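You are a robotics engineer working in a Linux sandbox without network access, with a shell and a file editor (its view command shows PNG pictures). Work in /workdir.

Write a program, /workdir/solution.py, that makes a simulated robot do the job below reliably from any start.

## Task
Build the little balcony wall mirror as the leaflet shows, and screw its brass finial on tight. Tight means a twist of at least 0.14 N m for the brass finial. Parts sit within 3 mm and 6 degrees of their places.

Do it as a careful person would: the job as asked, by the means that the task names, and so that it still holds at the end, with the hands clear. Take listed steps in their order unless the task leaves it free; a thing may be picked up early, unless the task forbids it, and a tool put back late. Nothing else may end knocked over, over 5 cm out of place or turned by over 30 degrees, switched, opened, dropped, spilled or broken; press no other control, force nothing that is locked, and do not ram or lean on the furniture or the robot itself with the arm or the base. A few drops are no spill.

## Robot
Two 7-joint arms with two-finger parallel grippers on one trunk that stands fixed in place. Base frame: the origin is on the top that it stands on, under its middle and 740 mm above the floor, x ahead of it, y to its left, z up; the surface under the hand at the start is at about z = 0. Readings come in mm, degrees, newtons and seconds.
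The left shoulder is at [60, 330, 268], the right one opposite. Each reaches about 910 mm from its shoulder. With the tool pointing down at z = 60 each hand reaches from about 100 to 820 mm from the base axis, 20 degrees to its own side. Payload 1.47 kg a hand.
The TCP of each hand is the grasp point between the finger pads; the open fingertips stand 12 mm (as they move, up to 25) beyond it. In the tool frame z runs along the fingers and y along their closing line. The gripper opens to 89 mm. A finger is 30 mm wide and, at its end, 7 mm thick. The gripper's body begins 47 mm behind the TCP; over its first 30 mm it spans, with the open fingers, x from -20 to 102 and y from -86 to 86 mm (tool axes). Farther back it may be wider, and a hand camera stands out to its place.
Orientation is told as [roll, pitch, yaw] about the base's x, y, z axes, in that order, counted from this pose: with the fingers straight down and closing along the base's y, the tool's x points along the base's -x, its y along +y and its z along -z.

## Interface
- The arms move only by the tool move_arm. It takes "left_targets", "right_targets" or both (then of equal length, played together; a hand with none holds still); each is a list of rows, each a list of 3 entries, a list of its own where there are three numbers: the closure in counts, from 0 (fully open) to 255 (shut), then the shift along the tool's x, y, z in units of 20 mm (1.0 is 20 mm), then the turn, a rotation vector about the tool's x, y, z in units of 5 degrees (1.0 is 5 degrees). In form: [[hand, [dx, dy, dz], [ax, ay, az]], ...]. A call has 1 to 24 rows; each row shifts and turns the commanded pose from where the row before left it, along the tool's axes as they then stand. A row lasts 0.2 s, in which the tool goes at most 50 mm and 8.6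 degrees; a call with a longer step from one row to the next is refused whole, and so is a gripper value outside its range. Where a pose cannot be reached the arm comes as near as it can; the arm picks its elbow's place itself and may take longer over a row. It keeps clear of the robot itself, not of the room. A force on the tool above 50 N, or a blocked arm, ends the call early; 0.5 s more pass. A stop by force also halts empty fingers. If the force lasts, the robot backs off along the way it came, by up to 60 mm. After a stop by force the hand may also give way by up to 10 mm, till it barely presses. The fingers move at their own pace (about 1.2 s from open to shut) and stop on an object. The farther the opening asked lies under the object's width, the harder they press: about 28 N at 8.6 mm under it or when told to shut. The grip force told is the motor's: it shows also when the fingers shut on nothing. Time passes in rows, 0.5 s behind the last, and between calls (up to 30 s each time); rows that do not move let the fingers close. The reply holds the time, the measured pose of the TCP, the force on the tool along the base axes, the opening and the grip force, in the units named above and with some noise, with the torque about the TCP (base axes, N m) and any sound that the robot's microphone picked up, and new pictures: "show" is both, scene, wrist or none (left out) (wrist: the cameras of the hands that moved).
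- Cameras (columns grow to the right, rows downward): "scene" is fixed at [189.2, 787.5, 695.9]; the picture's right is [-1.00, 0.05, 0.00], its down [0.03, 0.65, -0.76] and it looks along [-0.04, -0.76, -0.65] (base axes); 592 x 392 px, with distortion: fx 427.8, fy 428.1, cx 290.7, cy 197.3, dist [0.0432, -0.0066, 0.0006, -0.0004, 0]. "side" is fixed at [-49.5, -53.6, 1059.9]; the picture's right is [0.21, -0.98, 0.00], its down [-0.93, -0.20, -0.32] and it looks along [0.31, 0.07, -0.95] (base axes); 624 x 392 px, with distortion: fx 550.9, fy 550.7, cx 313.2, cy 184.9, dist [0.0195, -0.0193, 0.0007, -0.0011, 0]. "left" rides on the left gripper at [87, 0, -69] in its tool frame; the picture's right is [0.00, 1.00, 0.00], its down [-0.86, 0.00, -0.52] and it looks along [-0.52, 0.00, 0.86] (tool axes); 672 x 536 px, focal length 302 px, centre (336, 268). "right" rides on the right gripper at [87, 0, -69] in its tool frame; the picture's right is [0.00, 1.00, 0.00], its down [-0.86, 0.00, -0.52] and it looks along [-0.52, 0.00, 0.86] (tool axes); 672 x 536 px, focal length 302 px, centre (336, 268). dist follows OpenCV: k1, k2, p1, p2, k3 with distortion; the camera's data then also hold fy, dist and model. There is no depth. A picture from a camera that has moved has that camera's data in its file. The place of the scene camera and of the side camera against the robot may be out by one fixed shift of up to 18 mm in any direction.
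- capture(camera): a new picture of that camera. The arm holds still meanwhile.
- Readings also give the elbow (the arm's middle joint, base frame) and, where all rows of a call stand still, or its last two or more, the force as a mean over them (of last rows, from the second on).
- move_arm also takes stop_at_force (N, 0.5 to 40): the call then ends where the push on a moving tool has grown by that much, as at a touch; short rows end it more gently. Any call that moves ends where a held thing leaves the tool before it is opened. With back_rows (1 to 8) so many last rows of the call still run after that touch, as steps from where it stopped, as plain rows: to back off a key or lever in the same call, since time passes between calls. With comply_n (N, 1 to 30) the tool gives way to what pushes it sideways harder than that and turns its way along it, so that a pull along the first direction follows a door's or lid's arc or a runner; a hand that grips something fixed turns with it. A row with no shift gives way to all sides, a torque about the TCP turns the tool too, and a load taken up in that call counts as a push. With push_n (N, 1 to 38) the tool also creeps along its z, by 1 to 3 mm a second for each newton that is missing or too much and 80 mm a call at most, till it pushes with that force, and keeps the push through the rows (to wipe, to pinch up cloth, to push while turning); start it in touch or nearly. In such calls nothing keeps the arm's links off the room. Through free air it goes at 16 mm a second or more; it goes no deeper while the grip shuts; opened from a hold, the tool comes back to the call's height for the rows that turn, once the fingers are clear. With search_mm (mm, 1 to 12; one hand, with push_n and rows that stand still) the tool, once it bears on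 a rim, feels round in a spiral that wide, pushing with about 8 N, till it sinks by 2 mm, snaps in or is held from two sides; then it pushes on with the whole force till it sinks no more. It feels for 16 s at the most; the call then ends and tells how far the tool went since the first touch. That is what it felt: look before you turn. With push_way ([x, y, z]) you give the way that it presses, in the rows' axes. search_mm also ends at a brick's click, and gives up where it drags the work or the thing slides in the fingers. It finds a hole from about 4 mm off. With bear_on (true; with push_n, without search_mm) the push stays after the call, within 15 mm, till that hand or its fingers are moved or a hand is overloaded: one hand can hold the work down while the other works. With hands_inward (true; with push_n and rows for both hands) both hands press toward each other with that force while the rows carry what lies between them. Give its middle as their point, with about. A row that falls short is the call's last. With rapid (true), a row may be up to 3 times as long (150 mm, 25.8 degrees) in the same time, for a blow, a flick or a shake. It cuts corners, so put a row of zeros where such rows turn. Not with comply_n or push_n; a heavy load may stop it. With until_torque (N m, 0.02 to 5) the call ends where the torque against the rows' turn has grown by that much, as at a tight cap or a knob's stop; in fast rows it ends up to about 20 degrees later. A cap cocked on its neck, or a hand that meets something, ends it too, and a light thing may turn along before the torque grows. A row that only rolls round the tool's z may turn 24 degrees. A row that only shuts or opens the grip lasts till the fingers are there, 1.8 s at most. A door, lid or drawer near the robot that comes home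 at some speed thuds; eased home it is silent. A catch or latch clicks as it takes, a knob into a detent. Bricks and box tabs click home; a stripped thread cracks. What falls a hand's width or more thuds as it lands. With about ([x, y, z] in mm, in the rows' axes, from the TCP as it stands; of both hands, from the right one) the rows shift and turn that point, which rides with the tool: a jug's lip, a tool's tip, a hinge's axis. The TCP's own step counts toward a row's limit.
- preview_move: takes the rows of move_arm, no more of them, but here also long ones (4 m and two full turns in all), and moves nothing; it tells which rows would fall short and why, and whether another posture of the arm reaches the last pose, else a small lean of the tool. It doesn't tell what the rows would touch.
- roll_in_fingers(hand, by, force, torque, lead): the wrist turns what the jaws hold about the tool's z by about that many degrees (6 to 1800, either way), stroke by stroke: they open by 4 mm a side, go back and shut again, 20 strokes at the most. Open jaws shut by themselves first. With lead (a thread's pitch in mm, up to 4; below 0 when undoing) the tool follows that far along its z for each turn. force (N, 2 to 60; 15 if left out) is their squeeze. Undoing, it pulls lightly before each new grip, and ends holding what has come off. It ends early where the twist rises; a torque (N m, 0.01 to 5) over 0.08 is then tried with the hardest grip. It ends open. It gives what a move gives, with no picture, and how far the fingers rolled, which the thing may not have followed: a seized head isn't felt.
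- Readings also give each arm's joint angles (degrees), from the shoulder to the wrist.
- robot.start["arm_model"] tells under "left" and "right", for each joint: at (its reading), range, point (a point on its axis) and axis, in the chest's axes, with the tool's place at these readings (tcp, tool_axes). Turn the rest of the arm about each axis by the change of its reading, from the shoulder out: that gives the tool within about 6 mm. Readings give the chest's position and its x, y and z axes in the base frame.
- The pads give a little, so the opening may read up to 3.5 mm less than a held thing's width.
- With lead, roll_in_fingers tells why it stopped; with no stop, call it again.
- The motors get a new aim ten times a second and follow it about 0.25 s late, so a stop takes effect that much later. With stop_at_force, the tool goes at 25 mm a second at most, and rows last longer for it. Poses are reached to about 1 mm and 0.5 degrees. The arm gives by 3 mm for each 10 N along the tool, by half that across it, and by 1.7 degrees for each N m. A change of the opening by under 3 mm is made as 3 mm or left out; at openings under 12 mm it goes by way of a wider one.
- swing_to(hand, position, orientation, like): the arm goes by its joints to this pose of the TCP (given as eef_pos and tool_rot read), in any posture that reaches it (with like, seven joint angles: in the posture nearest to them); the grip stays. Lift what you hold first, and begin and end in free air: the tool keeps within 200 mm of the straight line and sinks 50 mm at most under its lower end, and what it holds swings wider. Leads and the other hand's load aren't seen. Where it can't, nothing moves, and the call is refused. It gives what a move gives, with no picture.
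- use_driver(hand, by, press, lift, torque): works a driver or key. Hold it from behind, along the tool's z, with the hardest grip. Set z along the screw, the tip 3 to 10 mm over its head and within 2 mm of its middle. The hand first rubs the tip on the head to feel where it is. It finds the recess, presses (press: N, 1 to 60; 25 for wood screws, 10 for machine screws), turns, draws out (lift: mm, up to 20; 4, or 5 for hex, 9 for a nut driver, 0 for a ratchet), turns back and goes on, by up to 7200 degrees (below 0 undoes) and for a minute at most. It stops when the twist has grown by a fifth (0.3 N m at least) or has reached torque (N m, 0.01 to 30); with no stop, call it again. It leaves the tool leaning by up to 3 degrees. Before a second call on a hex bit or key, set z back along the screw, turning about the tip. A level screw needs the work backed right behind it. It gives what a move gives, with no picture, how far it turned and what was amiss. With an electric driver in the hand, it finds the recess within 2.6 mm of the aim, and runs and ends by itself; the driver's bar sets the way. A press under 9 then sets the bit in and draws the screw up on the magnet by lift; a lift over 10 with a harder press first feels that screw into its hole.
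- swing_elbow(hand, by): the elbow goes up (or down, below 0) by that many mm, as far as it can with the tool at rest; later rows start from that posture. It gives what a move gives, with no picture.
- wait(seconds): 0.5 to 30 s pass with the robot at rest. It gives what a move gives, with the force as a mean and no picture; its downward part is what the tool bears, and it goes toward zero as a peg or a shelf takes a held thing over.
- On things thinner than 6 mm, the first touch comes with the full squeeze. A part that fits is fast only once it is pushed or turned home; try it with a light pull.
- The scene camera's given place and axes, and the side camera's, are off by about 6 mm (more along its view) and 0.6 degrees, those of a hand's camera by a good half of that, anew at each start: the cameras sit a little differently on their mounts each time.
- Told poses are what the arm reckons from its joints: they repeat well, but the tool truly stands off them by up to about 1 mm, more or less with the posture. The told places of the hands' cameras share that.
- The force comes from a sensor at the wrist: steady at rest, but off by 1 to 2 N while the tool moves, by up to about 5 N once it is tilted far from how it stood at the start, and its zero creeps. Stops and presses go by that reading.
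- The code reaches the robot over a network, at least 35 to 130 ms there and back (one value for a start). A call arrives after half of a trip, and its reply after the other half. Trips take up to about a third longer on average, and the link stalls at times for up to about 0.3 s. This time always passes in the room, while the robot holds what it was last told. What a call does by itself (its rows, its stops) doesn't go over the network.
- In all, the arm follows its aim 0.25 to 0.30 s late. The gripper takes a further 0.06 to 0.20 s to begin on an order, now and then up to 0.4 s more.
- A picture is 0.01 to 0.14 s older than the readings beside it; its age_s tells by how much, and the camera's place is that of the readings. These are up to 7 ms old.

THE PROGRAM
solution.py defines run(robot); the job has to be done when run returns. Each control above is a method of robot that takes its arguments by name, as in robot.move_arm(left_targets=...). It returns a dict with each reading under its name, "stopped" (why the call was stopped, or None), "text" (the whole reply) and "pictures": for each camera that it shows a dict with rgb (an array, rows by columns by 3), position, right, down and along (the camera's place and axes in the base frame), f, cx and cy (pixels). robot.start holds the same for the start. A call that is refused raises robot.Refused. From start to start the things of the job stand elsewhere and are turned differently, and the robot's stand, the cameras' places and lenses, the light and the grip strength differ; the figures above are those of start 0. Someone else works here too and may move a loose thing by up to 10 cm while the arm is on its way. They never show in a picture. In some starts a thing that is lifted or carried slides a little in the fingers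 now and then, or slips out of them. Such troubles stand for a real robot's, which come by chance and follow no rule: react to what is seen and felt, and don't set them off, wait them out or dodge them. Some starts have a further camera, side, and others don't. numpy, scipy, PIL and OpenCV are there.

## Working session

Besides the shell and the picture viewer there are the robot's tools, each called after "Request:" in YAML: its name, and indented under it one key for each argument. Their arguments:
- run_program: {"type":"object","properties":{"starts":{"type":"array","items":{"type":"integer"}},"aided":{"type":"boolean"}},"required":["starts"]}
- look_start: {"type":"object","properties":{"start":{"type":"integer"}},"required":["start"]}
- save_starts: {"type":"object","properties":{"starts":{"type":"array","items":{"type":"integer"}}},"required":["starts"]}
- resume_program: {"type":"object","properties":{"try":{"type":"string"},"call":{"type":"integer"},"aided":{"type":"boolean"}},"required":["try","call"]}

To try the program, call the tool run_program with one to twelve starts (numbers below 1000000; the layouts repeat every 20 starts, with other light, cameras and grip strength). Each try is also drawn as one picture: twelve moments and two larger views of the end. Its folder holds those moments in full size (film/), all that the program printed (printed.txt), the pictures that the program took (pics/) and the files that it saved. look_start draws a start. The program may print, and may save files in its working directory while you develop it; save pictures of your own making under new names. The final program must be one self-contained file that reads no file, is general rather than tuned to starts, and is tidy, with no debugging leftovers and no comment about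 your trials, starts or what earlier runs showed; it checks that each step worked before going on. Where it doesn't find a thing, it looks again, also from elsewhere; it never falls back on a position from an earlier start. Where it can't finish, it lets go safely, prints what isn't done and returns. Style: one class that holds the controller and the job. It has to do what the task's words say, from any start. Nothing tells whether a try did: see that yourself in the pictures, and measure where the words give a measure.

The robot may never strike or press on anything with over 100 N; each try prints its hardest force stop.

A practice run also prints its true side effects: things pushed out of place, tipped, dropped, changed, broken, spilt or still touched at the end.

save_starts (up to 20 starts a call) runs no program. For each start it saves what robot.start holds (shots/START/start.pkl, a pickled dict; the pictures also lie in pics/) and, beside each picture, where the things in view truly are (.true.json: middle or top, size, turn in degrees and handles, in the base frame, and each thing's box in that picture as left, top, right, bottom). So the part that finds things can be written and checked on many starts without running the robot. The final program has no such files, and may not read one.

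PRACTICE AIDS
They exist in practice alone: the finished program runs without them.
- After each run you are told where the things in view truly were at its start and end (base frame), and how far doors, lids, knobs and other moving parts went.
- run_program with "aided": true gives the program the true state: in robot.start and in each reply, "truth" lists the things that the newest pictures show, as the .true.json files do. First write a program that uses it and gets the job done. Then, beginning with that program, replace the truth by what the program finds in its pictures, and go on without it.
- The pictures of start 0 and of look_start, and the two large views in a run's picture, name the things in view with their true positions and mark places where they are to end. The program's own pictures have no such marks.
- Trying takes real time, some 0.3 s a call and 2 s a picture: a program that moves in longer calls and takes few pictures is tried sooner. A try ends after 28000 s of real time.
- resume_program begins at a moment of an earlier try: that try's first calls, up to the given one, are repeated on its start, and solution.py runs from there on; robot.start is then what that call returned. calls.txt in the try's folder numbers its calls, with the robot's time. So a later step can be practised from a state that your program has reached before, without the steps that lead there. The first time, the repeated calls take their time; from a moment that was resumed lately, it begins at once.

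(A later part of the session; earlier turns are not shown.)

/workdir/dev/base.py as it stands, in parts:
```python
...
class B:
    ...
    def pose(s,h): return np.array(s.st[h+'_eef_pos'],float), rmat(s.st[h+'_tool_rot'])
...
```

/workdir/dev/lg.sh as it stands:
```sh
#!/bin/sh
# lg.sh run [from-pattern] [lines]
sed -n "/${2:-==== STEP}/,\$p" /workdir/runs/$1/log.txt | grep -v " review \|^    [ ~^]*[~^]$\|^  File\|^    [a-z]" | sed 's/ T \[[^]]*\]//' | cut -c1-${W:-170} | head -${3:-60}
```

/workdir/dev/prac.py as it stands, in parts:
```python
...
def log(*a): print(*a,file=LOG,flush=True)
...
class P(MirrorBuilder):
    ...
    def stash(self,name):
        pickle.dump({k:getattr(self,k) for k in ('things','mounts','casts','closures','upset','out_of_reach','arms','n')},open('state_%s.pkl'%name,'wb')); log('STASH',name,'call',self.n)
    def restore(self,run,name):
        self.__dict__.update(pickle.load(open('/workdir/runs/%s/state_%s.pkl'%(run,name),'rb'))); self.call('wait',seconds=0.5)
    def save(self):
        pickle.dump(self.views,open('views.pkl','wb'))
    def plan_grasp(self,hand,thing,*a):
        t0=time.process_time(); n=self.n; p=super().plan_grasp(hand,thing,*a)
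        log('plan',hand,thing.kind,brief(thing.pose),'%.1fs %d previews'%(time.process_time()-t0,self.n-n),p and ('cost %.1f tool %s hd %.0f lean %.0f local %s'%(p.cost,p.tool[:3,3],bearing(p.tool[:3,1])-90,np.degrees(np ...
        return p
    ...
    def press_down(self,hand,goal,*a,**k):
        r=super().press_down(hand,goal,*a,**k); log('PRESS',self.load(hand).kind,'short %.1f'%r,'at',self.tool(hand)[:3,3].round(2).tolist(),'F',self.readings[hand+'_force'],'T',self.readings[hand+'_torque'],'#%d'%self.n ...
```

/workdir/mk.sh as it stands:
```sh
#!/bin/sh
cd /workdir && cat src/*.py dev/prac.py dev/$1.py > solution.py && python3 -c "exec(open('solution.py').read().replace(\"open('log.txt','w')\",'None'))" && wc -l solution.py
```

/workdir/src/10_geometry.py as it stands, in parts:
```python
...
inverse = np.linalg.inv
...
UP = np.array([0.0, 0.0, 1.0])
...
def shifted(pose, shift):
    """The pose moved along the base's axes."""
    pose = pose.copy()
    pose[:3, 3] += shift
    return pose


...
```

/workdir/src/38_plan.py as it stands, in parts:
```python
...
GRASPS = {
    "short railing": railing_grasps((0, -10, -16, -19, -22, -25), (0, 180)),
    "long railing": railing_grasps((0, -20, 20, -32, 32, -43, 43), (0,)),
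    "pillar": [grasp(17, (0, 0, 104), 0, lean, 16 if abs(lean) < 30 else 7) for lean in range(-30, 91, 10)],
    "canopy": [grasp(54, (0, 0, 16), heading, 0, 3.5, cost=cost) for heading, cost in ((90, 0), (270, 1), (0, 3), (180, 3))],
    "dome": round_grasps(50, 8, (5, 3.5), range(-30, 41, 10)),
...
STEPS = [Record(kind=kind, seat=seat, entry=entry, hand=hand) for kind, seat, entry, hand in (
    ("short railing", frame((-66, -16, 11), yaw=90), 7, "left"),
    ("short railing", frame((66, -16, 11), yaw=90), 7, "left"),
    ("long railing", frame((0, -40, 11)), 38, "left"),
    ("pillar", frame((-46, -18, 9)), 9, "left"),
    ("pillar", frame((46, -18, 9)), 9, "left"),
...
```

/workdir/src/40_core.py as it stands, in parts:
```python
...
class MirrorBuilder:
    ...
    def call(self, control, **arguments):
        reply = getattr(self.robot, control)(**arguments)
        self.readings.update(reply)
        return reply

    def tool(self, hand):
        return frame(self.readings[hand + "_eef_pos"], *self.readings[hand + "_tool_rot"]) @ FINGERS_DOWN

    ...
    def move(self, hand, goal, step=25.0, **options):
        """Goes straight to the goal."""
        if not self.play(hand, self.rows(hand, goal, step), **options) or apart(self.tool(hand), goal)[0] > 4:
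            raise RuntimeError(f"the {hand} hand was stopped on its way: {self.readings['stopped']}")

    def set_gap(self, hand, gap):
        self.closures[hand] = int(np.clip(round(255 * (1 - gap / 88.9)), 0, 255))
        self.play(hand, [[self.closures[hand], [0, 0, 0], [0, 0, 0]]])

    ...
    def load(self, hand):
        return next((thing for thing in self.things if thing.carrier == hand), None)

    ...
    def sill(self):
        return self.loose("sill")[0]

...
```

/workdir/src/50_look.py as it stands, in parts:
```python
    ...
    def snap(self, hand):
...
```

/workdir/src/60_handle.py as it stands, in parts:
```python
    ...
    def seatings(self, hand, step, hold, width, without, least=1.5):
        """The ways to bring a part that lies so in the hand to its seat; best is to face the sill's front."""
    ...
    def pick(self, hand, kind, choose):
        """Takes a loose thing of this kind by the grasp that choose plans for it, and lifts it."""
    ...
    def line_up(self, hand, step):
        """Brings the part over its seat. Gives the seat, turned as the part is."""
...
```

```bash
cd /workdir; cat > dev/run_x.py <<'E'
def run(robot):
    b=P(robot); b.restore('018_start5',7)
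    try:
        step=STEPS[7]
        def choose(hand, thing):
            return b.plan_grasp(hand, thing, GRASPS[step.kind], lambda choice: b.seatings(hand, step, inverse(choice.tool), choice.width, thing))
        hand=b.pick(step.hand,step.kind,choose)
        seat,thing=b.line_up(hand,step),b.load(hand)
        goal=b.sill.pose@seat@inverse(thing.pose); b.goal=goal
        b.stash('f'); pickle.dump((hand,goal),open('goal.pkl','wb'))
        for d in [(0,0),(0.5,0),(-0.5,0),(0,0.5),(0,-0.5),(1,0),(-1,0),(0,1),(0,-1),(2,0),(0,0)]:
            g=shifted(goal,(*d,0)); b.move(hand,shifted(g,11*UP)); log(d); b.press_down(hand,g,4); b.move(hand,shifted(b.tool(hand),3*UP))
        b.snap(hand)
    except Exception: log(traceback.format_exc()); print(traceback.format_exc()[-100:])
    b.save()
E
./mk.sh run_x
```

```text
1411 solution.py
```

Request:
resume_program:
  try: "018_start5"
  call: 305
  aided: true

```text
start 5: the program ran to its end; ended at 480 s after 58 calls; force stops 0; side effects: jh finial is still touched; picture: runs/019_start5/film.png
truly, at the start (base frame, mm): mirror wall sill middle [267.0, 106.0, 88.0], turned -175.0 degrees; short railing middle [270.0, 367.0, 24.0], turned -85.0 degrees; short railing middle [278.0, 271.0, 24.0], turned -85.0 degrees; long railing middle [334.0, 324.0, 24.0], turned -85.0 degrees; turned pillar middle [218.0, 355.0, 66.0], turned -85.0 degrees; turned pillar middle [224.0, 275.0, 66.0], turned -85.0 degrees; red canopy middle [349.0, -250.0, 16.0], turned -90.0 degrees; white dome middle [117.0, -194.0, 14.0], turned -102.0 degrees; brass finial middle [248.0, -305.0, 21.0], turned -90.0 degrees; railing tray middle [279.0, 320.0, 8.0], turned -85.0 degrees; balcony mirror leaflet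 middle [592.0, -225.0, 133.0], turned -96.0 degrees; canopy tray middle [310.0, -250.0, 7.0], turned -90.0 degrees
truly, at the end (base frame, mm): mirror wall sill middle [268.0, 109.0, 88.0], turned -175.0 degrees; short railing middle [202.0, 107.0, 30.0], turned -85.0 degrees; short railing middle [333.0, 120.0, 30.0], turned -85.0 degrees; long railing middle [265.0, 137.0, 30.0], turned 5.0 degrees; turned pillar middle [313.0, 119.0, 68.0], turned -58.0 degrees; turned pillar middle [222.0, 111.0, 68.0], turned 33.0 degrees; red canopy middle [268.0, 104.0, 129.0], turned -175.0 degrees; white dome middle [269.0, 97.0, 154.0], turned -52.0 degrees; brass finial middle [270.0, 97.0, 194.0], turned 65.0 degrees; railing tray middle [279.0, 320.0, 8.0], turned -85.0 degrees; canopy tray middle [310.0, -250.0, 7.0], turned -90.0 degrees
```

```bash
cd /workdir; ls runs | tail -1; W=150 dev/lg.sh $(ls runs | tail -1) "plan" 200
```

```text
019_start5
plan right finial [ 248.7 -306.4    4. ] y-3.0 t0.0 1.1s 0 previews None
plan left finial [ 248.7 -306.4    4. ] y-3.0 t0.0 1.2s 1 previews cost 6.4 tool [ 248.7 -306.4   31. ] hd -228 lean 0 local [ 0.  0. 27.]
#321 hold finial m0.83 s1.00 [-0.24, -0.33, -0.01, -0.07, -0.11, 0.0, -0.33] gap 20.7
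#324 hold finial m0.92 s1.00 [-0.25, -0.33, -0.01, -0.08, -0.02, 0.0, -0.38] gap 20.7
#324 sill True 0.78 [-0.46, 0.12, -0.2, 0.24, 0.03, -0.13] z-0.51
#327 hold finial m0.87 s1.00 [-0.17, -0.32, 0.02, -0.11, -0.08, 0.0, -0.33] gap 20.7
#327 sill True 0.79 [0.48, -0.4, 0.19, -0.09, -0.01, 0.07] z-0.31
STASH f call 329
(0, 0)
PRESS finial short 4.8 at [270.0, 96.1, 200.0] F [-0.2, 0.7, 0.6] #331
(0.5, 0)
PRESS finial short 5.1 at [269.7, 96.1, 200.3] F [-0.6, 1.1, 0.7] #334
(-0.5, 0)
PRESS finial short 5.1 at [269.4, 96.2, 200.3] F [-0.4, 1.9, 0.6] #337
(0, 0.5)
PRESS finial short 4.9 at [269.7, 96.6, 200.1] F [-0.3, 0.5, 0.6] #340
(0, -0.5)
PRESS finial short 5.0 at [269.5, 96.1, 200.2] F [-0.7, 0.9, -3.6] #343
(1, 0)
PRESS finial short 5.3 at [270.0, 95.9, 200.5] F [0.1, 0.3, 0.6] #346
(-1, 0)
PRESS finial short 5.2 at [269.0, 95.8, 200.4] F [0.0, 0.3, 0.8] #349
(0, 1)
PRESS finial short 5.1 at [269.8, 96.4, 200.3] F [-0.4, 0.6, 0.6] #352
(0, -1)
PRESS finial short 7.5 at [270.5, 94.2, 202.7] F [-0.2, 0.7, 0.9] #355
(2, 0)
PRESS finial short 7.5 at [271.5, 95.8, 202.7] F [-0.2, 1.1, 0.9] #358
(0, 0)
PRESS finial short 5.1 at [269.1, 96.1, 200.3] F [-0.7, 0.7, 0.8] #361
```

```bash
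cd /workdir; tail -4 runs/019_start5/calls.txt; cat > dev/run_x.py <<'E'
def run(robot):
    b=P(robot); b.restore('019_start5','f'); hand,goal=pickle.load(open('/workdir/runs/019_start5/goal.pkl','rb'))
    try:
        for i in range(3):
            r=b.call('roll_in_fingers',hand=hand,by=1800 if i else 360,lead=1.0,torque=0.2); log(r['text'][-700:]); log(r.keys()); b.snap(hand)
    except Exception: log(traceback.format_exc()); print(traceback.format_exc()[-100:])
    b.save()
E
./mk.sh run_x
```

```text
360 476.9 s move_arm
361 478.8 s move_arm
362 479.6 s move_arm
363 479.7 s capture
1403 solution.py
```

Request:
resume_program:
  try: "019_start5"
  call: 361
  aided: true

```text
start 5: the program ran to its end; ended at 633 s after 7 calls; force stops 0; side effects: none; picture: runs/020_start5/film.png
truly, at the start (base frame, mm): mirror wall sill middle [267.0, 106.0, 88.0], turned -175.0 degrees; short railing middle [270.0, 367.0, 24.0], turned -85.0 degrees; short railing middle [278.0, 271.0, 24.0], turned -85.0 degrees; long railing middle [334.0, 324.0, 24.0], turned -85.0 degrees; turned pillar middle [218.0, 355.0, 66.0], turned -85.0 degrees; turned pillar middle [224.0, 275.0, 66.0], turned -85.0 degrees; red canopy middle [349.0, -250.0, 16.0], turned -90.0 degrees; white dome middle [117.0, -194.0, 14.0], turned -102.0 degrees; brass finial middle [248.0, -305.0, 21.0], turned -90.0 degrees; railing tray middle [279.0, 320.0, 8.0], turned -85.0 degrees; balcony mirror leaflet middle [592.0, -225.0, 133.0], turned -96.0 degrees; canopy tray middle [310.0, -250.0, 7.0], turned -90.0 degrees
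truly, at the end (base frame, mm): mirror wall sill middle [278.0, 102.0, 88.0], turned 123.0 degrees; short railing middle [247.0, 160.0, 30.0], turned -147.0 degrees; short railing middle [318.0, 49.0, 30.0], turned -147.0 degrees; long railing middle [303.0, 118.0, 30.0], turned -57.0 degrees; turned pillar middle [309.0, 67.0, 68.0], turned -121.0 degrees; turned pillar middle [260.0, 144.0, 68.0], turned -14.0 degrees; red canopy middle [274.0, 100.0, 129.0], turned 122.0 degrees; white dome middle [268.0, 96.0, 154.0], turned -117.0 degrees; brass finial middle [269.0, 96.0, 183.0], turned -20.0 degrees; railing tray middle [279.0, 320.0, 8.0], turned -85.0 degrees; canopy tray middle [310.0, -250.0, 7.0], turned -90.0 degrees
```

```bash
cd /workdir; cat runs/020_start5/log.txt | grep -v "^left_joint\|^right\|^chest\|elbow" | cut -c1-420
```

```text
   #330 t481 wait {'seconds': 0.5} -> [ 249.9 -479.7  500. ] F [-0.2  0.2  0.4] gap 60.5 | None | 
   #331 t500 roll_in_fingers {'by': 360, 'lead': 1.0, 'torque': 0.2} -> [268.6  96.4 199. ] F [-0.6  0.6  0.4] gap 30.8 | None | fingers rolled: 360.0 strokes: 3
eft_force: [-0.6, 0.6, 0.4]
left_mean force: [-0.43, 0.61, 0.37]
left_torque: [-0.1, -0.11, 0.0]
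left_finger_gap: 30.8
left_gripper_force: 0.1
fingers rolled: 360.0
strokes: 3
   #333 t564 roll_in_fingers {'by': 1800, 'lead': 1.0, 'torque': 0.2} -> [268.7  95.5 196.5] F [-0.6  0.4  0.2] gap 29.7 | None | fingers rolled: 1080.0 strokes: 7
rce: [-0.6, 0.4, 0.2]
left_mean force: [-0.74, 0.65, 0.42]
left_torque: [-0.08, -0.11, 0.0]
left_finger_gap: 29.7
left_gripper_force: 0.2
fingers rolled: 1080.0
strokes: 7
   #335 t633 roll_in_fingers {'by': 1800, 'lead': 1.0, 'torque': 0.2} -> [269.3  95.7 195.3] F [-0.4  0.4 -0.1] gap 30.0 | the twist at the wrist rose to the torque asked for | fingers rolled: 759.0 strokes: 7

left_torque: [-0.09, -0.07, 0.0]
left_finger_gap: 30.0
left_gripper_force: 0.1
fingers rolled: 759.0
strokes: 7
stopped: the twist at the wrist rose to the torque asked for
```

```bash
cd /workdir; tail -7 runs/020_start5/calls.txt; cat > dev/run_x.py <<'E'
def run(robot):
    b=P(robot); b.restore('019_start5','f'); hand,goal=pickle.load(open('/workdir/runs/019_start5/goal.pkl','rb'))
    def st(r): log('   yaw %.1f'%r[hand+'_tool_rot'][2],'T',r[hand+'_torque'],'F',r[hand+'_force'],'z',r[hand+'_eef_pos'][2],r.get('fingers rolled'),[ (t['yaw'],t['centre']) for t in r['truth'] if t['name'] in('mirror wall sill','brass finial')])
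    try:
        for i in range(3):
            r=b.call('roll_in_fingers',hand=hand,by=1800,lead=1.0,torque=0.06); st(r)
            if r['stopped']: break
        log(list(r.keys())); b.snap(hand); st(b.readings); log([t for t in b.readings['truth'] if t['name']=='brass finial'])
        b.set_gap(hand,0); st(b.readings); b.stash('g')
        for i in range(14):
            r=b.call('move_arm',**{hand+'_targets':[[255,[0,0,0],[0,0,0.4]]]*2},push_n=12); b.snap(hand); st(b.readings)
            if abs(r[hand+'_torque'][2])>0.3: break
    except Exception: log(traceback.format_exc()); print(traceback.format_exc()[-100:])
    b.save()
E
./mk.sh run_x
```

```text
362 481.1 s wait
363 500.2 s roll_in_fingers
364 500.3 s capture
365 564.4 s roll_in_fingers
366 564.5 s capture
367 632.9 s roll_in_fingers
368 633.0 s capture
1410 solution.py
```

Request:
resume_program:
  try: "020_start5"
  call: 365
  aided: true

```text
start 5: the program ran to its end; ended at 649 s after 32 calls; force stops 0; side effects: jh dome is still touched; jh finial is still touched; picture: runs/021_start5/film.png
truly, at the start (base frame, mm): mirror wall sill middle [267.0, 106.0, 88.0], turned -175.0 degrees; short railing middle [270.0, 367.0, 24.0], turned -85.0 degrees; short railing middle [278.0, 271.0, 24.0], turned -85.0 degrees; long railing middle [334.0, 324.0, 24.0], turned -85.0 degrees; turned pillar middle [218.0, 355.0, 66.0], turned -85.0 degrees; turned pillar middle [224.0, 275.0, 66.0], turned -85.0 degrees; red canopy middle [349.0, -250.0, 16.0], turned -90.0 degrees; white dome middle [117.0, -194.0, 14.0], turned -102.0 degrees; brass finial middle [248.0, -305.0, 21.0], turned -90.0 degrees; railing tray middle [279.0, 320.0, 8.0], turned -85.0 degrees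; balcony mirror leaflet middle [592.0, -225.0, 133.0], turned -96.0 degrees; canopy tray middle [310.0, -250.0, 7.0], turned -90.0 degrees
truly, at the end (base frame, mm): mirror wall sill middle [272.0, 108.0, 88.0], turned 172.0 degrees; short railing middle [208.0, 123.0, 30.0], turned -98.0 degrees; short railing middle [338.0, 103.0, 30.0], turned -99.0 degrees; long railing middle [277.0, 137.0, 30.0], turned -9.0 degrees; turned pillar middle [319.0, 108.0, 68.0], turned -70.0 degrees; turned pillar middle [228.0, 121.0, 68.0], turned 32.0 degrees; red canopy middle [271.0, 104.0, 129.0], turned 171.0 degrees; white dome middle [270.0, 97.0, 154.0], turned -69.0 degrees; brass finial middle [271.0, 97.0, 183.0], turned 30.0 degrees; railing tray middle [279.0, 320.0, 8.0], turned -85.0 degrees; canopy tray middle [310.0, -250.0, 7.0], turned -90.0 degrees
```

```bash
cd /workdir; cat runs/021_start5/log.txt | grep -v "push_n" | cut -c1-520
```

```text
   #330 t565 wait {'seconds': 0.5} -> [ 250.  -479.6  499.9] F [-0.6  0.2  0.6] gap 60.5 | None | 
   #331 t631 roll_in_fingers {'by': 1800, 'lead': 1.0, 'torque': 0.06} -> [270.1  98.4 196.1] F [-0.4  0.4  0. ] gap 29.7 | the twist at the wrist rose to the torque asked for | fingers rolled: 723.0 strokes: 7
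   yaw 77.6 T [-0.07, -0.06, 0.0] F [-0.4, 0.4, 0.0] z 196.1 723.0 [(172.0, [271.0, 109.0, 88.0]), (54.0, [270.0, 98.0, 183.0])]
['stopped', 'text', 'time', 'left_eef_pos', 'left_tool_rot', 'left_force', 'left_mean force', 'left_torque', 'left_finger_gap', 'left_gripper_force', 'left_joint angles', 'left_elbow', 'right_eef_pos', 'right_tool_rot', 'right_force', 'right_mean force', 'right_torque', 'right_finger_gap', 'right_gripper_force', 'right_joint angles', 'right_elbow', 'chest position', 'chest axes', 'fingers rolled', 'strokes', 'truth', 'pictures']
   yaw 77.6 T [-0.07, -0.06, 0.0] F [-0.4, 0.4, 0.0] z 196.1 723.0 [(172.0, [271.0, 109.0, 88.0]), (54.0, [270.0, 98.0, 183.0])]
[{'name': 'brass finial', 'centre': [270.0, 98.0, 183.0], 'size': [21.0, 21.0, 32.0], 'yaw': 54.0, 'tilt': 0, 'foot_top_z': [167.0, 199.0]}]
   yaw 77.6 T [-0.08, -0.07, 0.0] F [-0.4, 0.4, 0.2] z 196.1 723.0 [(172.0, [271.0, 109.0, 88.0]), (54.0, [270.0, 98.0, 183.0])]
STASH g call 333
   yaw 73.9 T [0.02, 0.02, 0.07] F [-5.4, 5.3, 14.2] z 195.4 723.0 [(172.0, [271.0, 108.0, 88.0]), (52.0, [270.0, 97.0, 184.0])]
   yaw 70.0 T [-0.01, 0.01, 0.12] F [-3.4, 3.8, 10.5] z 195.3 723.0 [(172.0, [272.0, 109.0, 88.0]), (48.0, [270.0, 98.0, 183.0])]
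   yaw 65.9 T [0.0, 0.03, 0.12] F [-5.4, 3.0, 12.9] z 195.1 723.0 [(172.0, [272.0, 109.0, 88.0]), (45.0, [270.0, 98.0, 183.0])]
   yaw 62.0 T [-0.05, 0.01, 0.13] F [-2.2, 3.4, 11.8] z 195.0 723.0 [(172.0, [272.0, 108.0, 88.0]), (41.0, [270.0, 98.0, 183.0])]
   yaw 58.3 T [-0.04, -0.04, 0.14] F [-2.0, 3.3, 11.8] z 194.9 723.0 [(172.0, [272.0, 108.0, 88.0]), (38.0, [270.0, 97.0, 183.0])]
   yaw 54.5 T [-0.04, -0.02, 0.16] F [-2.8, 2.8, 11.9] z 194.8 723.0 [(172.0, [272.0, 108.0, 88.0]), (35.0, [270.0, 97.0, 183.0])]
   yaw 50.4 T [-0.03, 0.0, 0.21] F [-1.6, 2.0, 9.6] z 194.5 723.0 [(172.0, [272.0, 108.0, 88.0]), (32.0, [270.0, 97.0, 183.0])]
   yaw 46.1 T [-0.12, 0.0, 0.18] F [-1.9, 1.7, 9.8] z 194.0 723.0 [(172.0, [272.0, 108.0, 88.0]), (32.0, [270.0, 97.0, 183.0])]
   yaw 42.3 T [-0.03, -0.03, 0.17] F [-2.3, 2.8, 10.9] z 193.0 723.0 [(172.0, [272.0, 108.0, 88.0]), (31.0, [271.0, 97.0, 183.0])]
   yaw 38.4 T [-0.04, -0.04, 0.13] F [-2.1, 3.3, 10.8] z 192.5 723.0 [(172.0, [272.0, 108.0, 88.0]), (31.0, [271.0, 97.0, 183.0])]
   yaw 34.0 T [-0.07, -0.01, 0.1] F [-2.1, 2.2, 9.6] z 191.4 723.0 [(172.0, [272.0, 108.0, 88.0]), (31.0, [271.0, 97.0, 183.0])]
   yaw 30.1 T [-0.03, -0.05, 0.13] F [-1.3, 2.6, 9.4] z 190.7 723.0 [(172.0, [272.0, 108.0, 88.0]), (30.0, [271.0, 97.0, 183.0])]
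   yaw 26.2 T [0.02, 0.01, 0.14] F [-2.4, 3.7, 12.2] z 190.5 723.0 [(172.0, [272.0, 108.0, 88.0]), (30.0, [271.0, 97.0, 183.0])]
   yaw 22.3 T [-0.01, 0.01, 0.11] F [-2.5, 3.4, 12.3] z 190.4 723.0 [(172.0, [272.0, 108.0, 88.0]), (30.0, [271.0, 97.0, 183.0])]
```

```bash
cd /workdir && ls && wc -l src/*.py dev/*.py && cat mk.sh && cat src/10_geometry.py src/20_shapes.py
```

```text
dev
mk.sh
mont.py
pics
runs
shots
solution.py
src
start0
tab.py
    92 src/10_geometry.py
   271 src/20_shapes.py
   276 src/30_vision.py
   100 src/35_arms.py
    65 src/38_plan.py
   154 src/40_core.py
   143 src/50_look.py
   228 src/60_handle.py
    89 dev/base.py
     3 dev/ed.py
    31 dev/gather.py
    43 dev/lib.py
    29 dev/lib2.py
     7 dev/m.py
   101 dev/meas.py
     6 dev/mv.py
    23 dev/ortho.py
    67 dev/prac.py
    10 dev/run_a.py
     7 dev/run_survey.py
    14 dev/run_x.py
     3 dev/st.py
    13 dev/sv.py
    11 dev/t1.py
    30 dev/t10.py
    26 dev/t11.py
    25 dev/t12.py
    14 dev/t13.py
    11 dev/t14.py
     9 dev/t15.py
    11 dev/t16.py
    17 dev/t17.py
    30 dev/t18.py
     9 dev/t19.py
     5 dev/t2.py
    18 dev/t20.py
     8 dev/t21.py
    18 dev/t22.py
    17 dev/t23.py
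     9 dev/t24.py
     7 dev/t25.py
     9 dev/t26.py
    30 dev/t27.py
    18 dev/t3.py
    15 dev/t4.py
     4 dev/t5.py
    13 dev/t6.py
    20 dev/t7.py
    28 dev/t8.py
     4 dev/t9.py
  2191 total
#!/bin/sh
cd /workdir && cat src/*.py dev/prac.py dev/$1.py > solution.py && python3 -c "exec(open('solution.py').read().replace(\"open('log.txt','w')\",'None'))" && wc -l solution.py
"""Builds the balcony wall mirror: short railings, long railing, pillars, canopy, dome, finial.

Lengths are in mm and angles in degrees. A pose is a 4 x 4 matrix in the base frame.
Every thing is found by fitting its shape to the pictures of the hand cameras.
"""
import functools
import itertools
from types import SimpleNamespace as Record

import cv2
import numpy as np
from scipy.optimize import least_squares
from scipy.spatial.transform import Rotation

inverse = np.linalg.inv
norm = np.linalg.norm
UP = np.array([0.0, 0.0, 1.0])


# ---------------------------------------------------------------- poses

def frame(place=(0, 0, 0), roll=0.0, pitch=0.0, yaw=0.0):
    pose = np.eye(4)
    pose[:3, :3] = Rotation.from_euler("xyz", [roll, pitch, yaw], degrees=True).as_matrix()
    pose[:3, 3] = place
    return pose


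def pose_of(place, axes):
    pose = frame(place)
    pose[:3, :3] = Rotation.from_matrix(np.transpose(axes)).as_matrix()
    return pose


def twist(vector):
    """The pose given by a shift and a rotation vector."""
    pose = np.eye(4)
    pose[:3, :3] = cv2.Rodrigues(np.radians(np.asarray(vector[3:6], float)))[0]
    pose[:3, 3] = vector[:3]
    return pose


def untwist(pose):
    return np.r_[pose[:3, 3], Rotation.from_matrix(pose[:3, :3]).as_rotvec(degrees=True)]


def shifted(pose, shift):
    """The pose moved along the base's axes."""
    pose = pose.copy()
    pose[:3, 3] += shift
    return pose


def between(start, goal, share):
    pose = start @ twist(untwist(inverse(start) @ goal) * [0, 0, 0, share, share, share])
    return shifted(pose, share * (goal[:3, 3] - start[:3, 3]))


def apart(one, other):
    """Distance and angle between two poses."""
    step = untwist(inverse(one) @ other)
    return norm(step[:3]), norm(step[3:])


def carry(pose, points):
    return np.asarray(points, float) @ pose[:3, :3].T + pose[:3, 3]


def bearing(vector):
    return np.degrees(np.arctan2(vector[1], vector[0]))


def wrapped(angle):
    return (angle + 180) % 360 - 180


def tilt_of(pose):
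    return np.degrees(np.arccos(np.clip(pose[2, 2], -1, 1)))


def heading_of(tool):
    return bearing(tool[:3, 1]) - 90


FINGERS_DOWN = np.diag([-1.0, 1.0, -1.0, 1.0])


def tool_pose(place, heading, lean=0.0):
    """The hand camera looks toward the heading; a lean above 0 raises the camera's side."""
    return frame(place, 0, lean, heading) @ FINGERS_DOWN


# ---------------------------------------------------------------- shapes

BLUE, PINK, RED, YELLOW, BRASS, WHITE = range(6)


def solid(x, y, z, rounding=0.0):
    """A box by its three spans (a lone number is a span about 0), its upright corners rounded."""
    spans = np.array([(-s, s) if np.isscalar(s) else sorted(s) for s in (x, y, z)], float)
    return Record(low=spans[:, 0], high=spans[:, 1], rounding=rounding)


def rod(radius, z, x=0.0, y=0.0):
    return solid((x - radius, x + radius), (y - radius, y + radius), z, radius)


def edge(start, end, normal, colour, hollow=False, spacing=3.0):
    """Samples of a sharp edge, as rows of point, direction, face normal, colour and kind.

    Seen from outside, the face lies to the left of the edge. Beyond a hollow edge it is darker.
    """
    start, end = np.array(start, float), np.array(end, float)
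    length = norm(end - start)
    count = max(2, round(length / spacing))
    return [np.r_[start + (end - start) * (i + 0.5) / count, (end - start) / length, normal, colour, hollow]
            for i in range(count)]


def rectangle(x, y, z, colour, inset=1.0, spacing=3.0):
    """The four edges of a level face, short of its corners."""
    (x0, x1), (y0, y1) = x, y
    sides = [((x0 + inset, y0), (x1 - inset, y0)), ((x1, y0 + inset), (x1, y1 - inset)),
             ((x1 - inset, y1), (x0 + inset, y1)), ((x0, y1 - inset), (x0, y0 + inset))]
    return [row for a, b in sides for row in edge((*a, z), (*b, z), UP, colour, spacing=spacing)]


def circle(radius, z, colour, face, x=0.0, y=0.0, count=16):
    """A round edge of a "top" or "bottom" face, of a "hole", or of the wall "above" or "below" it."""
    rows = []
    for angle in np.linspace(0, 2 * np.pi, count, endpoint=False):
        out = np.array([np.cos(angle), np.sin(angle), 0])
        normal, way = {"top": (UP, 1), "hole": (UP, -1), "bottom": (-UP, -1),
                       "above": (out, 1), "below": (out, -1)}[face]
        rows.append(np.r_[(x, y, z) + radius * out, way * np.cross(UP, out), normal, colour, face == "hole"])
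    return rows


def flank(profile, colour, spacing=2.0):
    """Samples of a turned surface, as rows of radius, height, radial and axial normal and colour."""
    rows = []
    for a, b in zip(np.array(profile, float), np.array(profile[1:], float)):
        length = norm(b - a)
        count = max(1, round(length / spacing))
        rows += [np.r_[a + (b - a) * (i + 0.5) / count, (b - a)[::-1] * (1, -1) / length, colour]
                 for i in range(count)]
    return rows


def surface(solids, spacing):
    """Points all over the solids."""
    clouds = []
    for box in solids:
        grids = [np.linspace(a, b, int((b - a) / spacing) + 2) for a, b in zip(box.low, box.high)]
        points = np.stack(np.meshgrid(*grids), -1).reshape(-1, 3)
        points = points[((points == box.low) | (points == box.high)).any(1)]
        core = np.clip(points[:, :2], box.low[:2] + box.rounding, box.high[:2] - box.rounding)
        out = points[:, :2] - core
        points[:, :2] = core + out * np.minimum(1, box.rounding / (norm(out, axis=1, keepdims=True) + 1e-9))
        clouds.append(points)
    return np.vstack(clouds)


def turned(profile):
    angles = np.linspace(0, 2 * np.pi, 16, endpoint=False)
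    return np.array([(r * np.cos(a), r * np.sin(a), z) for r, z in profile for a in angles])


def shape(colour, solids, edges, flanks=(), hull=None, period=360):
    """Solids block sight and motion, the hull spans what shows the colour, the look repeats by the period.

    Riders are other shapes, each with its pose on this one.
    """
    hull = surface(solids, 400.0) if hull is None else hull
    return Record(colour=colour, solids=solids, edges=np.array(edges), flanks=np.array(flanks).reshape(-1, 5),
                  hull=hull, middle=(hull.min(0) + hull.max(0)) / 2, points=surface(solids, 10.0), period=period,
                  riders=[])


def sill_shape():
    """The origin is on the table under the stud; the wall stands on the side of +y."""
    rows = rectangle((-85, 85), (-58, 36), 18, BLUE, inset=5, spacing=4.5)
    rows += rectangle((-72, 72), (26.2, 34), 118, BLUE, spacing=6)
    rows += edge((-12, 25, 118), (-12, -9, 118), UP, BLUE) + edge((12, -9, 118), (12, 25, 118), UP, BLUE)
    rows += edge((-11, -9.9, 118), (11, -9.9, 118), UP, BLUE)
    for s in (-1, 1):
        low, high = (22, 114)[::s]
        rows += edge((s * 72, 26.2, low), (s * 72, 26.2, high), (0, -1, 0), BLUE, spacing=6)
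        rows += edge((s * 72, 34, low), (s * 72, 34, high), (s, 0, 0), BLUE, spacing=6)
        rows += edge((-s * 60, -40 + s * 3.35, 18), (s * 60, -40 + s * 3.35, 18), UP, BLUE, True)
        rows += edge((s * 78.4, -40 + s * 2, 18), (s * 78.4, -40 - s * 2, 18), UP, BLUE, True)
        rows += circle(3.8, 18, BLUE, "hole", s * 46, -18, 12)
        for x in (-66, 66):
            front, back = (19, -35)[::s]
            rows += edge((x + s * 3.3, front, 18), (x + s * 3.3, back, 18), UP, BLUE, True)
            rows += edge((x - s * 2, -16 + s * 36.3, 18), (x + s * 2, -16 + s * 36.3, 18), UP, BLUE, True)
    body = [solid(85, (-58, 36), (0, 18), 4), solid(72, (26.2, 34), (18, 118)), solid(12, (-9.9, 26.2), (108, 118))]
    return shape(BLUE, body + [rod(3, (118, 176))], rows, flank([(3, 142), (3, 174)], BRASS), surface(body, 400.0))


def railing_shape(half, notches, depth, period):
    """The origin is under the middle; the notches are open at the top, or at the bottom."""
    ends = np.sort(np.r_[-half, half, np.add(notches, 4.7), np.add(notches, -4.7)]).reshape(-1, 2)
    tops, feet = (ends, [(-half, half)]) if depth[1] > 19 else ([(-half, half)], ends)
    rows = []
    for span in tops:
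        rows += rectangle(span, (-3, 3), 38, PINK, inset=0.8, spacing=2)
    for s in (-1, 1):
        for a, b in feet:
            a, b = (b - 1, a + 1)[::s]
            rows += edge((a, s * 3, 0), (b, s * 3, 0), (0, s, 0), PINK)
        for a, b in tops:
            a, b = (a + 1, b - 1)[::s]
            rows += edge((a, s * 3, 38), (b, s * 3, 38), (0, s, 0), PINK)
        rows += edge((s * half, -2 * s, 0), (s * half, 2 * s, 0), (s, 0, 0), PINK, spacing=0.6)
        rows += edge((s * half, -2 * s, 38), (s * half, 2 * s, 38), UP, PINK, spacing=0.8)
        for side in (-1, 1):
            low, high = (1, 37)[::s * side]
            rows += edge((s * half, side * 3, low), (s * half, side * 3, high), (s, 0, 0), PINK)
            rows += edge((s * half, side * 3, high), (s * half, side * 3, low), (0, side, 0), PINK)
            low, high = (depth[0] + 2, depth[1] - 2)[::s * side]
            for x in np.subtract(notches, s * 3.4):
                rows += edge((x, side * 3, high), (x, side * 3, low), (0, side, 0), PINK, spacing=1.5)
    posts = np.sort(np.r_[-half, half, np.add(notches, 3.4), np.add(notches, -3.4)]).reshape(-1, 2)
    solids = [solid(span, 3, depth) for span in posts] + [solid(half, 3, (19, 38 - max(depth, key=lambda z: abs(z - 19))))]
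    return shape(PINK, solids, rows, period=period)


def pillar_shape():
    """The origin is at the end of the lower tenon."""
    flanks = flank([(8.5, 10), (8.5, 18)], YELLOW, 1.0) + flank([(8.5, 100), (8.5, 108)], YELLOW, 1.0)
    flanks += flank([(6.8, 34), (6.8, 84)], YELLOW, 4.0)
    rows = circle(8.5, 9, YELLOW, "above", count=24) + circle(8.5, 109, YELLOW, "top", count=24)
    rows += circle(8.5, 109, YELLOW, "below") + circle(8.5, 9, YELLOW, "bottom")
    for z in (51, 67):
        rows += circle(7.0, z - 1.1, YELLOW, "below") + circle(7.0, z + 1.1, YELLOW, "above")
    solids = [rod(3.5, (0, 118)), rod(6.7, (9, 109)), rod(8.5, (9, 19)), rod(8.5, (99, 109))]
    return shape(YELLOW, solids, rows, flanks, turned([(8, 9), (8, 109)]), period=0)


def canopy_shape():
    """The origin is under the stud's hole; the pillars' holes lie on the side of -y."""
    rows = rectangle((-80, 80), (-50, 36), 10, RED, inset=5) + rectangle((-27, 27), (-27, 27), 22, YELLOW, spacing=2)
    rows += circle(3.35, 22, YELLOW, "hole")
    for s in (-1, 1):
        rows += [np.r_[row[:10], 0] for row in circle(4.4, 10, RED, "hole", s * 46, -18)]
    plate = solid(80, (-50, 36), (0, 10), 4)
    return shape(RED, [plate, solid(27, 27, (10, 22))], rows, hull=surface([plate], 400.0))


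def dome_shape():
    """The origin is under the hole."""
    angles = np.radians(np.arange(3, 76, 3))
    profile = list(zip(25.1 * np.cos(angles), 8.8 + 19.9 * np.sin(angles)))
    rows = circle(3.35, 27.2, WHITE, "hole") + circle(25.1, 11, WHITE, "above", count=48)
    rows += circle(25.2, 10.5, WHITE, "top", count=48)
    solids = [rod(24.5, (4, 10.5)), rod(18, (0, 22)), rod(8, (0, 26))]
    return shape(WHITE, solids, rows, flank(profile, WHITE, 0.5), turned(profile + [(18, 0)]), period=0)


def finial_shape():
    """The origin is under the hole."""
    profile = [(10.1, 0.6), (10.1, 13.2), (4.3, 17.5), (7, 21.5), (1, 32)]
    flanks = flank(profile[:2], BRASS, 0.8) + flank([(6.7, 22), (1.5, 31.1)], BRASS, 0.8)
    rows = circle(10.1, 0.1, BRASS, "above", count=32) + circle(10.1, 0.1, BRASS, "bottom", count=32)
    rows += circle(10.1, 13.6, BRASS, "top", count=32) + circle(7, 21.5, BRASS, "bottom", count=24)
    solids = [rod(10.1, (0, 13.6)), rod(4.3, (13, 26)), rod(1, (26, 32))]
    return shape(BRASS, solids, rows, flanks, turned(profile), period=0)


def tray_shape(x, y):
    rims = [solid(x, (s * (y - 5), s * y), (0, 13)) for s in (-1, 1)]
    rims += [solid((s * (x - 5), s * x), y, (0, 13)) for s in (-1, 1)]
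    rows = rectangle((-x, x), (-y, y), 13, WHITE, inset=14, spacing=6)
    return shape(WHITE, [solid(x, y, (0, 5))] + rims, rows, period=180)


def leaflet_shape():
    """The origin is in the middle of the lower edge, with z out of the printed face."""
    corners = [(-210, 190, 0), (-210, 0, 0), (210, 0, 0), (210, 190, 0)]
    rows = [row for a, b in zip(corners, corners[1:]) for row in edge(a, b, UP, WHITE, spacing=6)]
    return shape(WHITE, [solid(210, (0, 313), (-100, 0))], rows, hull=surface([solid(210, (0, 313), 1)], 400.0))


SHAPES = {
    "leaflet": leaflet_shape(),
    "railing tray": tray_shape(105, 90),
    "canopy tray": tray_shape(105, 100),
    "sill": sill_shape(),
    "canopy": canopy_shape(),
    "long railing": railing_shape(78, [-66, 66], (0, 19), 180),
    "short railing": railing_shape(36, [-24], (19, 38), 360),
    "pillar": pillar_shape(),
    "dome": dome_shape(),
    "finial": finial_shape(),
}
TRAYS = ("railing tray", "canopy tray")
RAILINGS = ("long railing", "short railing")
PAIRS = ("short railing", "pillar")

# Kinds that may be taken for each other are sorted out together; earlier families mask the later ones.
FAMILIES = [("leaflet",), ("sill",), TRAYS, ("canopy",), RAILINGS, ("pillar",), ("dome",), ("finial",)]

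# The ways in which a thing can rest on a floor at z = 0.
POSTURES = {kind: [frame()] for kind in SHAPES}
POSTURES["leaflet"] = [frame(roll=58)]
POSTURES["pillar"] = [frame((0, 0, 2)), frame((0, 0, 8.5), pitch=90)]
POSTURES["finial"] += [frame((0, 0, 10.1), pitch=90)]
POSTURES["long railing"] += [frame((0, 0, 3), roll=90)]
POSTURES["short railing"] += [frame((0, 0, 3), roll=90), frame((0, 0, 3), roll=-90)]


def with_riders(model, riders):
    hull = np.vstack([model.hull] + [carry(seat, rider.hull) for seat, rider in riders])
    return Record(**{**vars(model), "riders": riders, "hull": hull})


def likenesses(kind):
    """The turns about its own z after which a thing looks the same."""
    return [frame(yaw=angle) for angle in range(0, 360, SHAPES[kind].period or 15)]


def fingertip(gap):
    """How far the fingertips stand beyond the TCP."""
    return np.sqrt(55.0 ** 2 - (gap / 2 - 8.9) ** 2) - 30.0


def gripper_solids(gap):
    """Fingers, links and the front of the body, then the rest of the hand, in the tool's frame."""
    tip, half = fingertip(gap), gap / 2
    solids = [solid(20.5, 49.5, (-78, -47), 10)]
    for s in (-1, 1):
        solids += [solid(15, (s * half, s * (half + 7)), (tip - 39, tip)),
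                   solid(12, (s * (half + 7), s * (half + 13.5)), (tip - 39, tip - 9)),
                   solid(14, (s * (half + 2), s * (half + 18)), (-48, tip - 39)),
                   solid(8, (s * (half + 18), s * (54 + 0.38 * gap)), (-50 - 0.42 * gap, tip - 49))]
    rest = [solid(26, 50, (-120, -78), 12), solid(38, 48, (-165, -120), 25), rod(43, (-290, -165)),
            solid((-55, -25), 16, (-123, -80)), solid((72, 111), 15, (-100, -61)), solid((30, 75), 6, (-128, -90))]
    return solids, rest


def distance(points, box):
    """From each point to the solid; below 0 inside it."""
    out = np.maximum(box.low - points, points - box.high)
    flat = out[:, :2] + box.rounding
    side = norm(np.maximum(flat, 0), axis=1) + np.minimum(flat.max(1), 0) - box.rounding
    both = np.stack([side, out[:, 2]], 1)
    return norm(np.maximum(both, 0), axis=1) + np.minimum(both.max(1), 0)


def hidden(eye, points, solids, margin):
    """Which points the solids, grown by the margin, hide from the eye."""
    rays = eye - points
    rays[np.abs(rays) < 1e-9] = 1e-9
    blocked = np.zeros(len(points), bool)
    for box in solids:
        grow = margin - np.array([0.3, 0.3, 0]) * box.rounding * (margin < 0)
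        a, b = (box.low - grow - points) / rays, (box.high + grow - points) / rays
        enter, leave = np.minimum(a, b).max(1), np.maximum(a, b).min(1)
        blocked |= (leave > np.maximum(enter, 0)) & (enter < 1)
    return blocked
```

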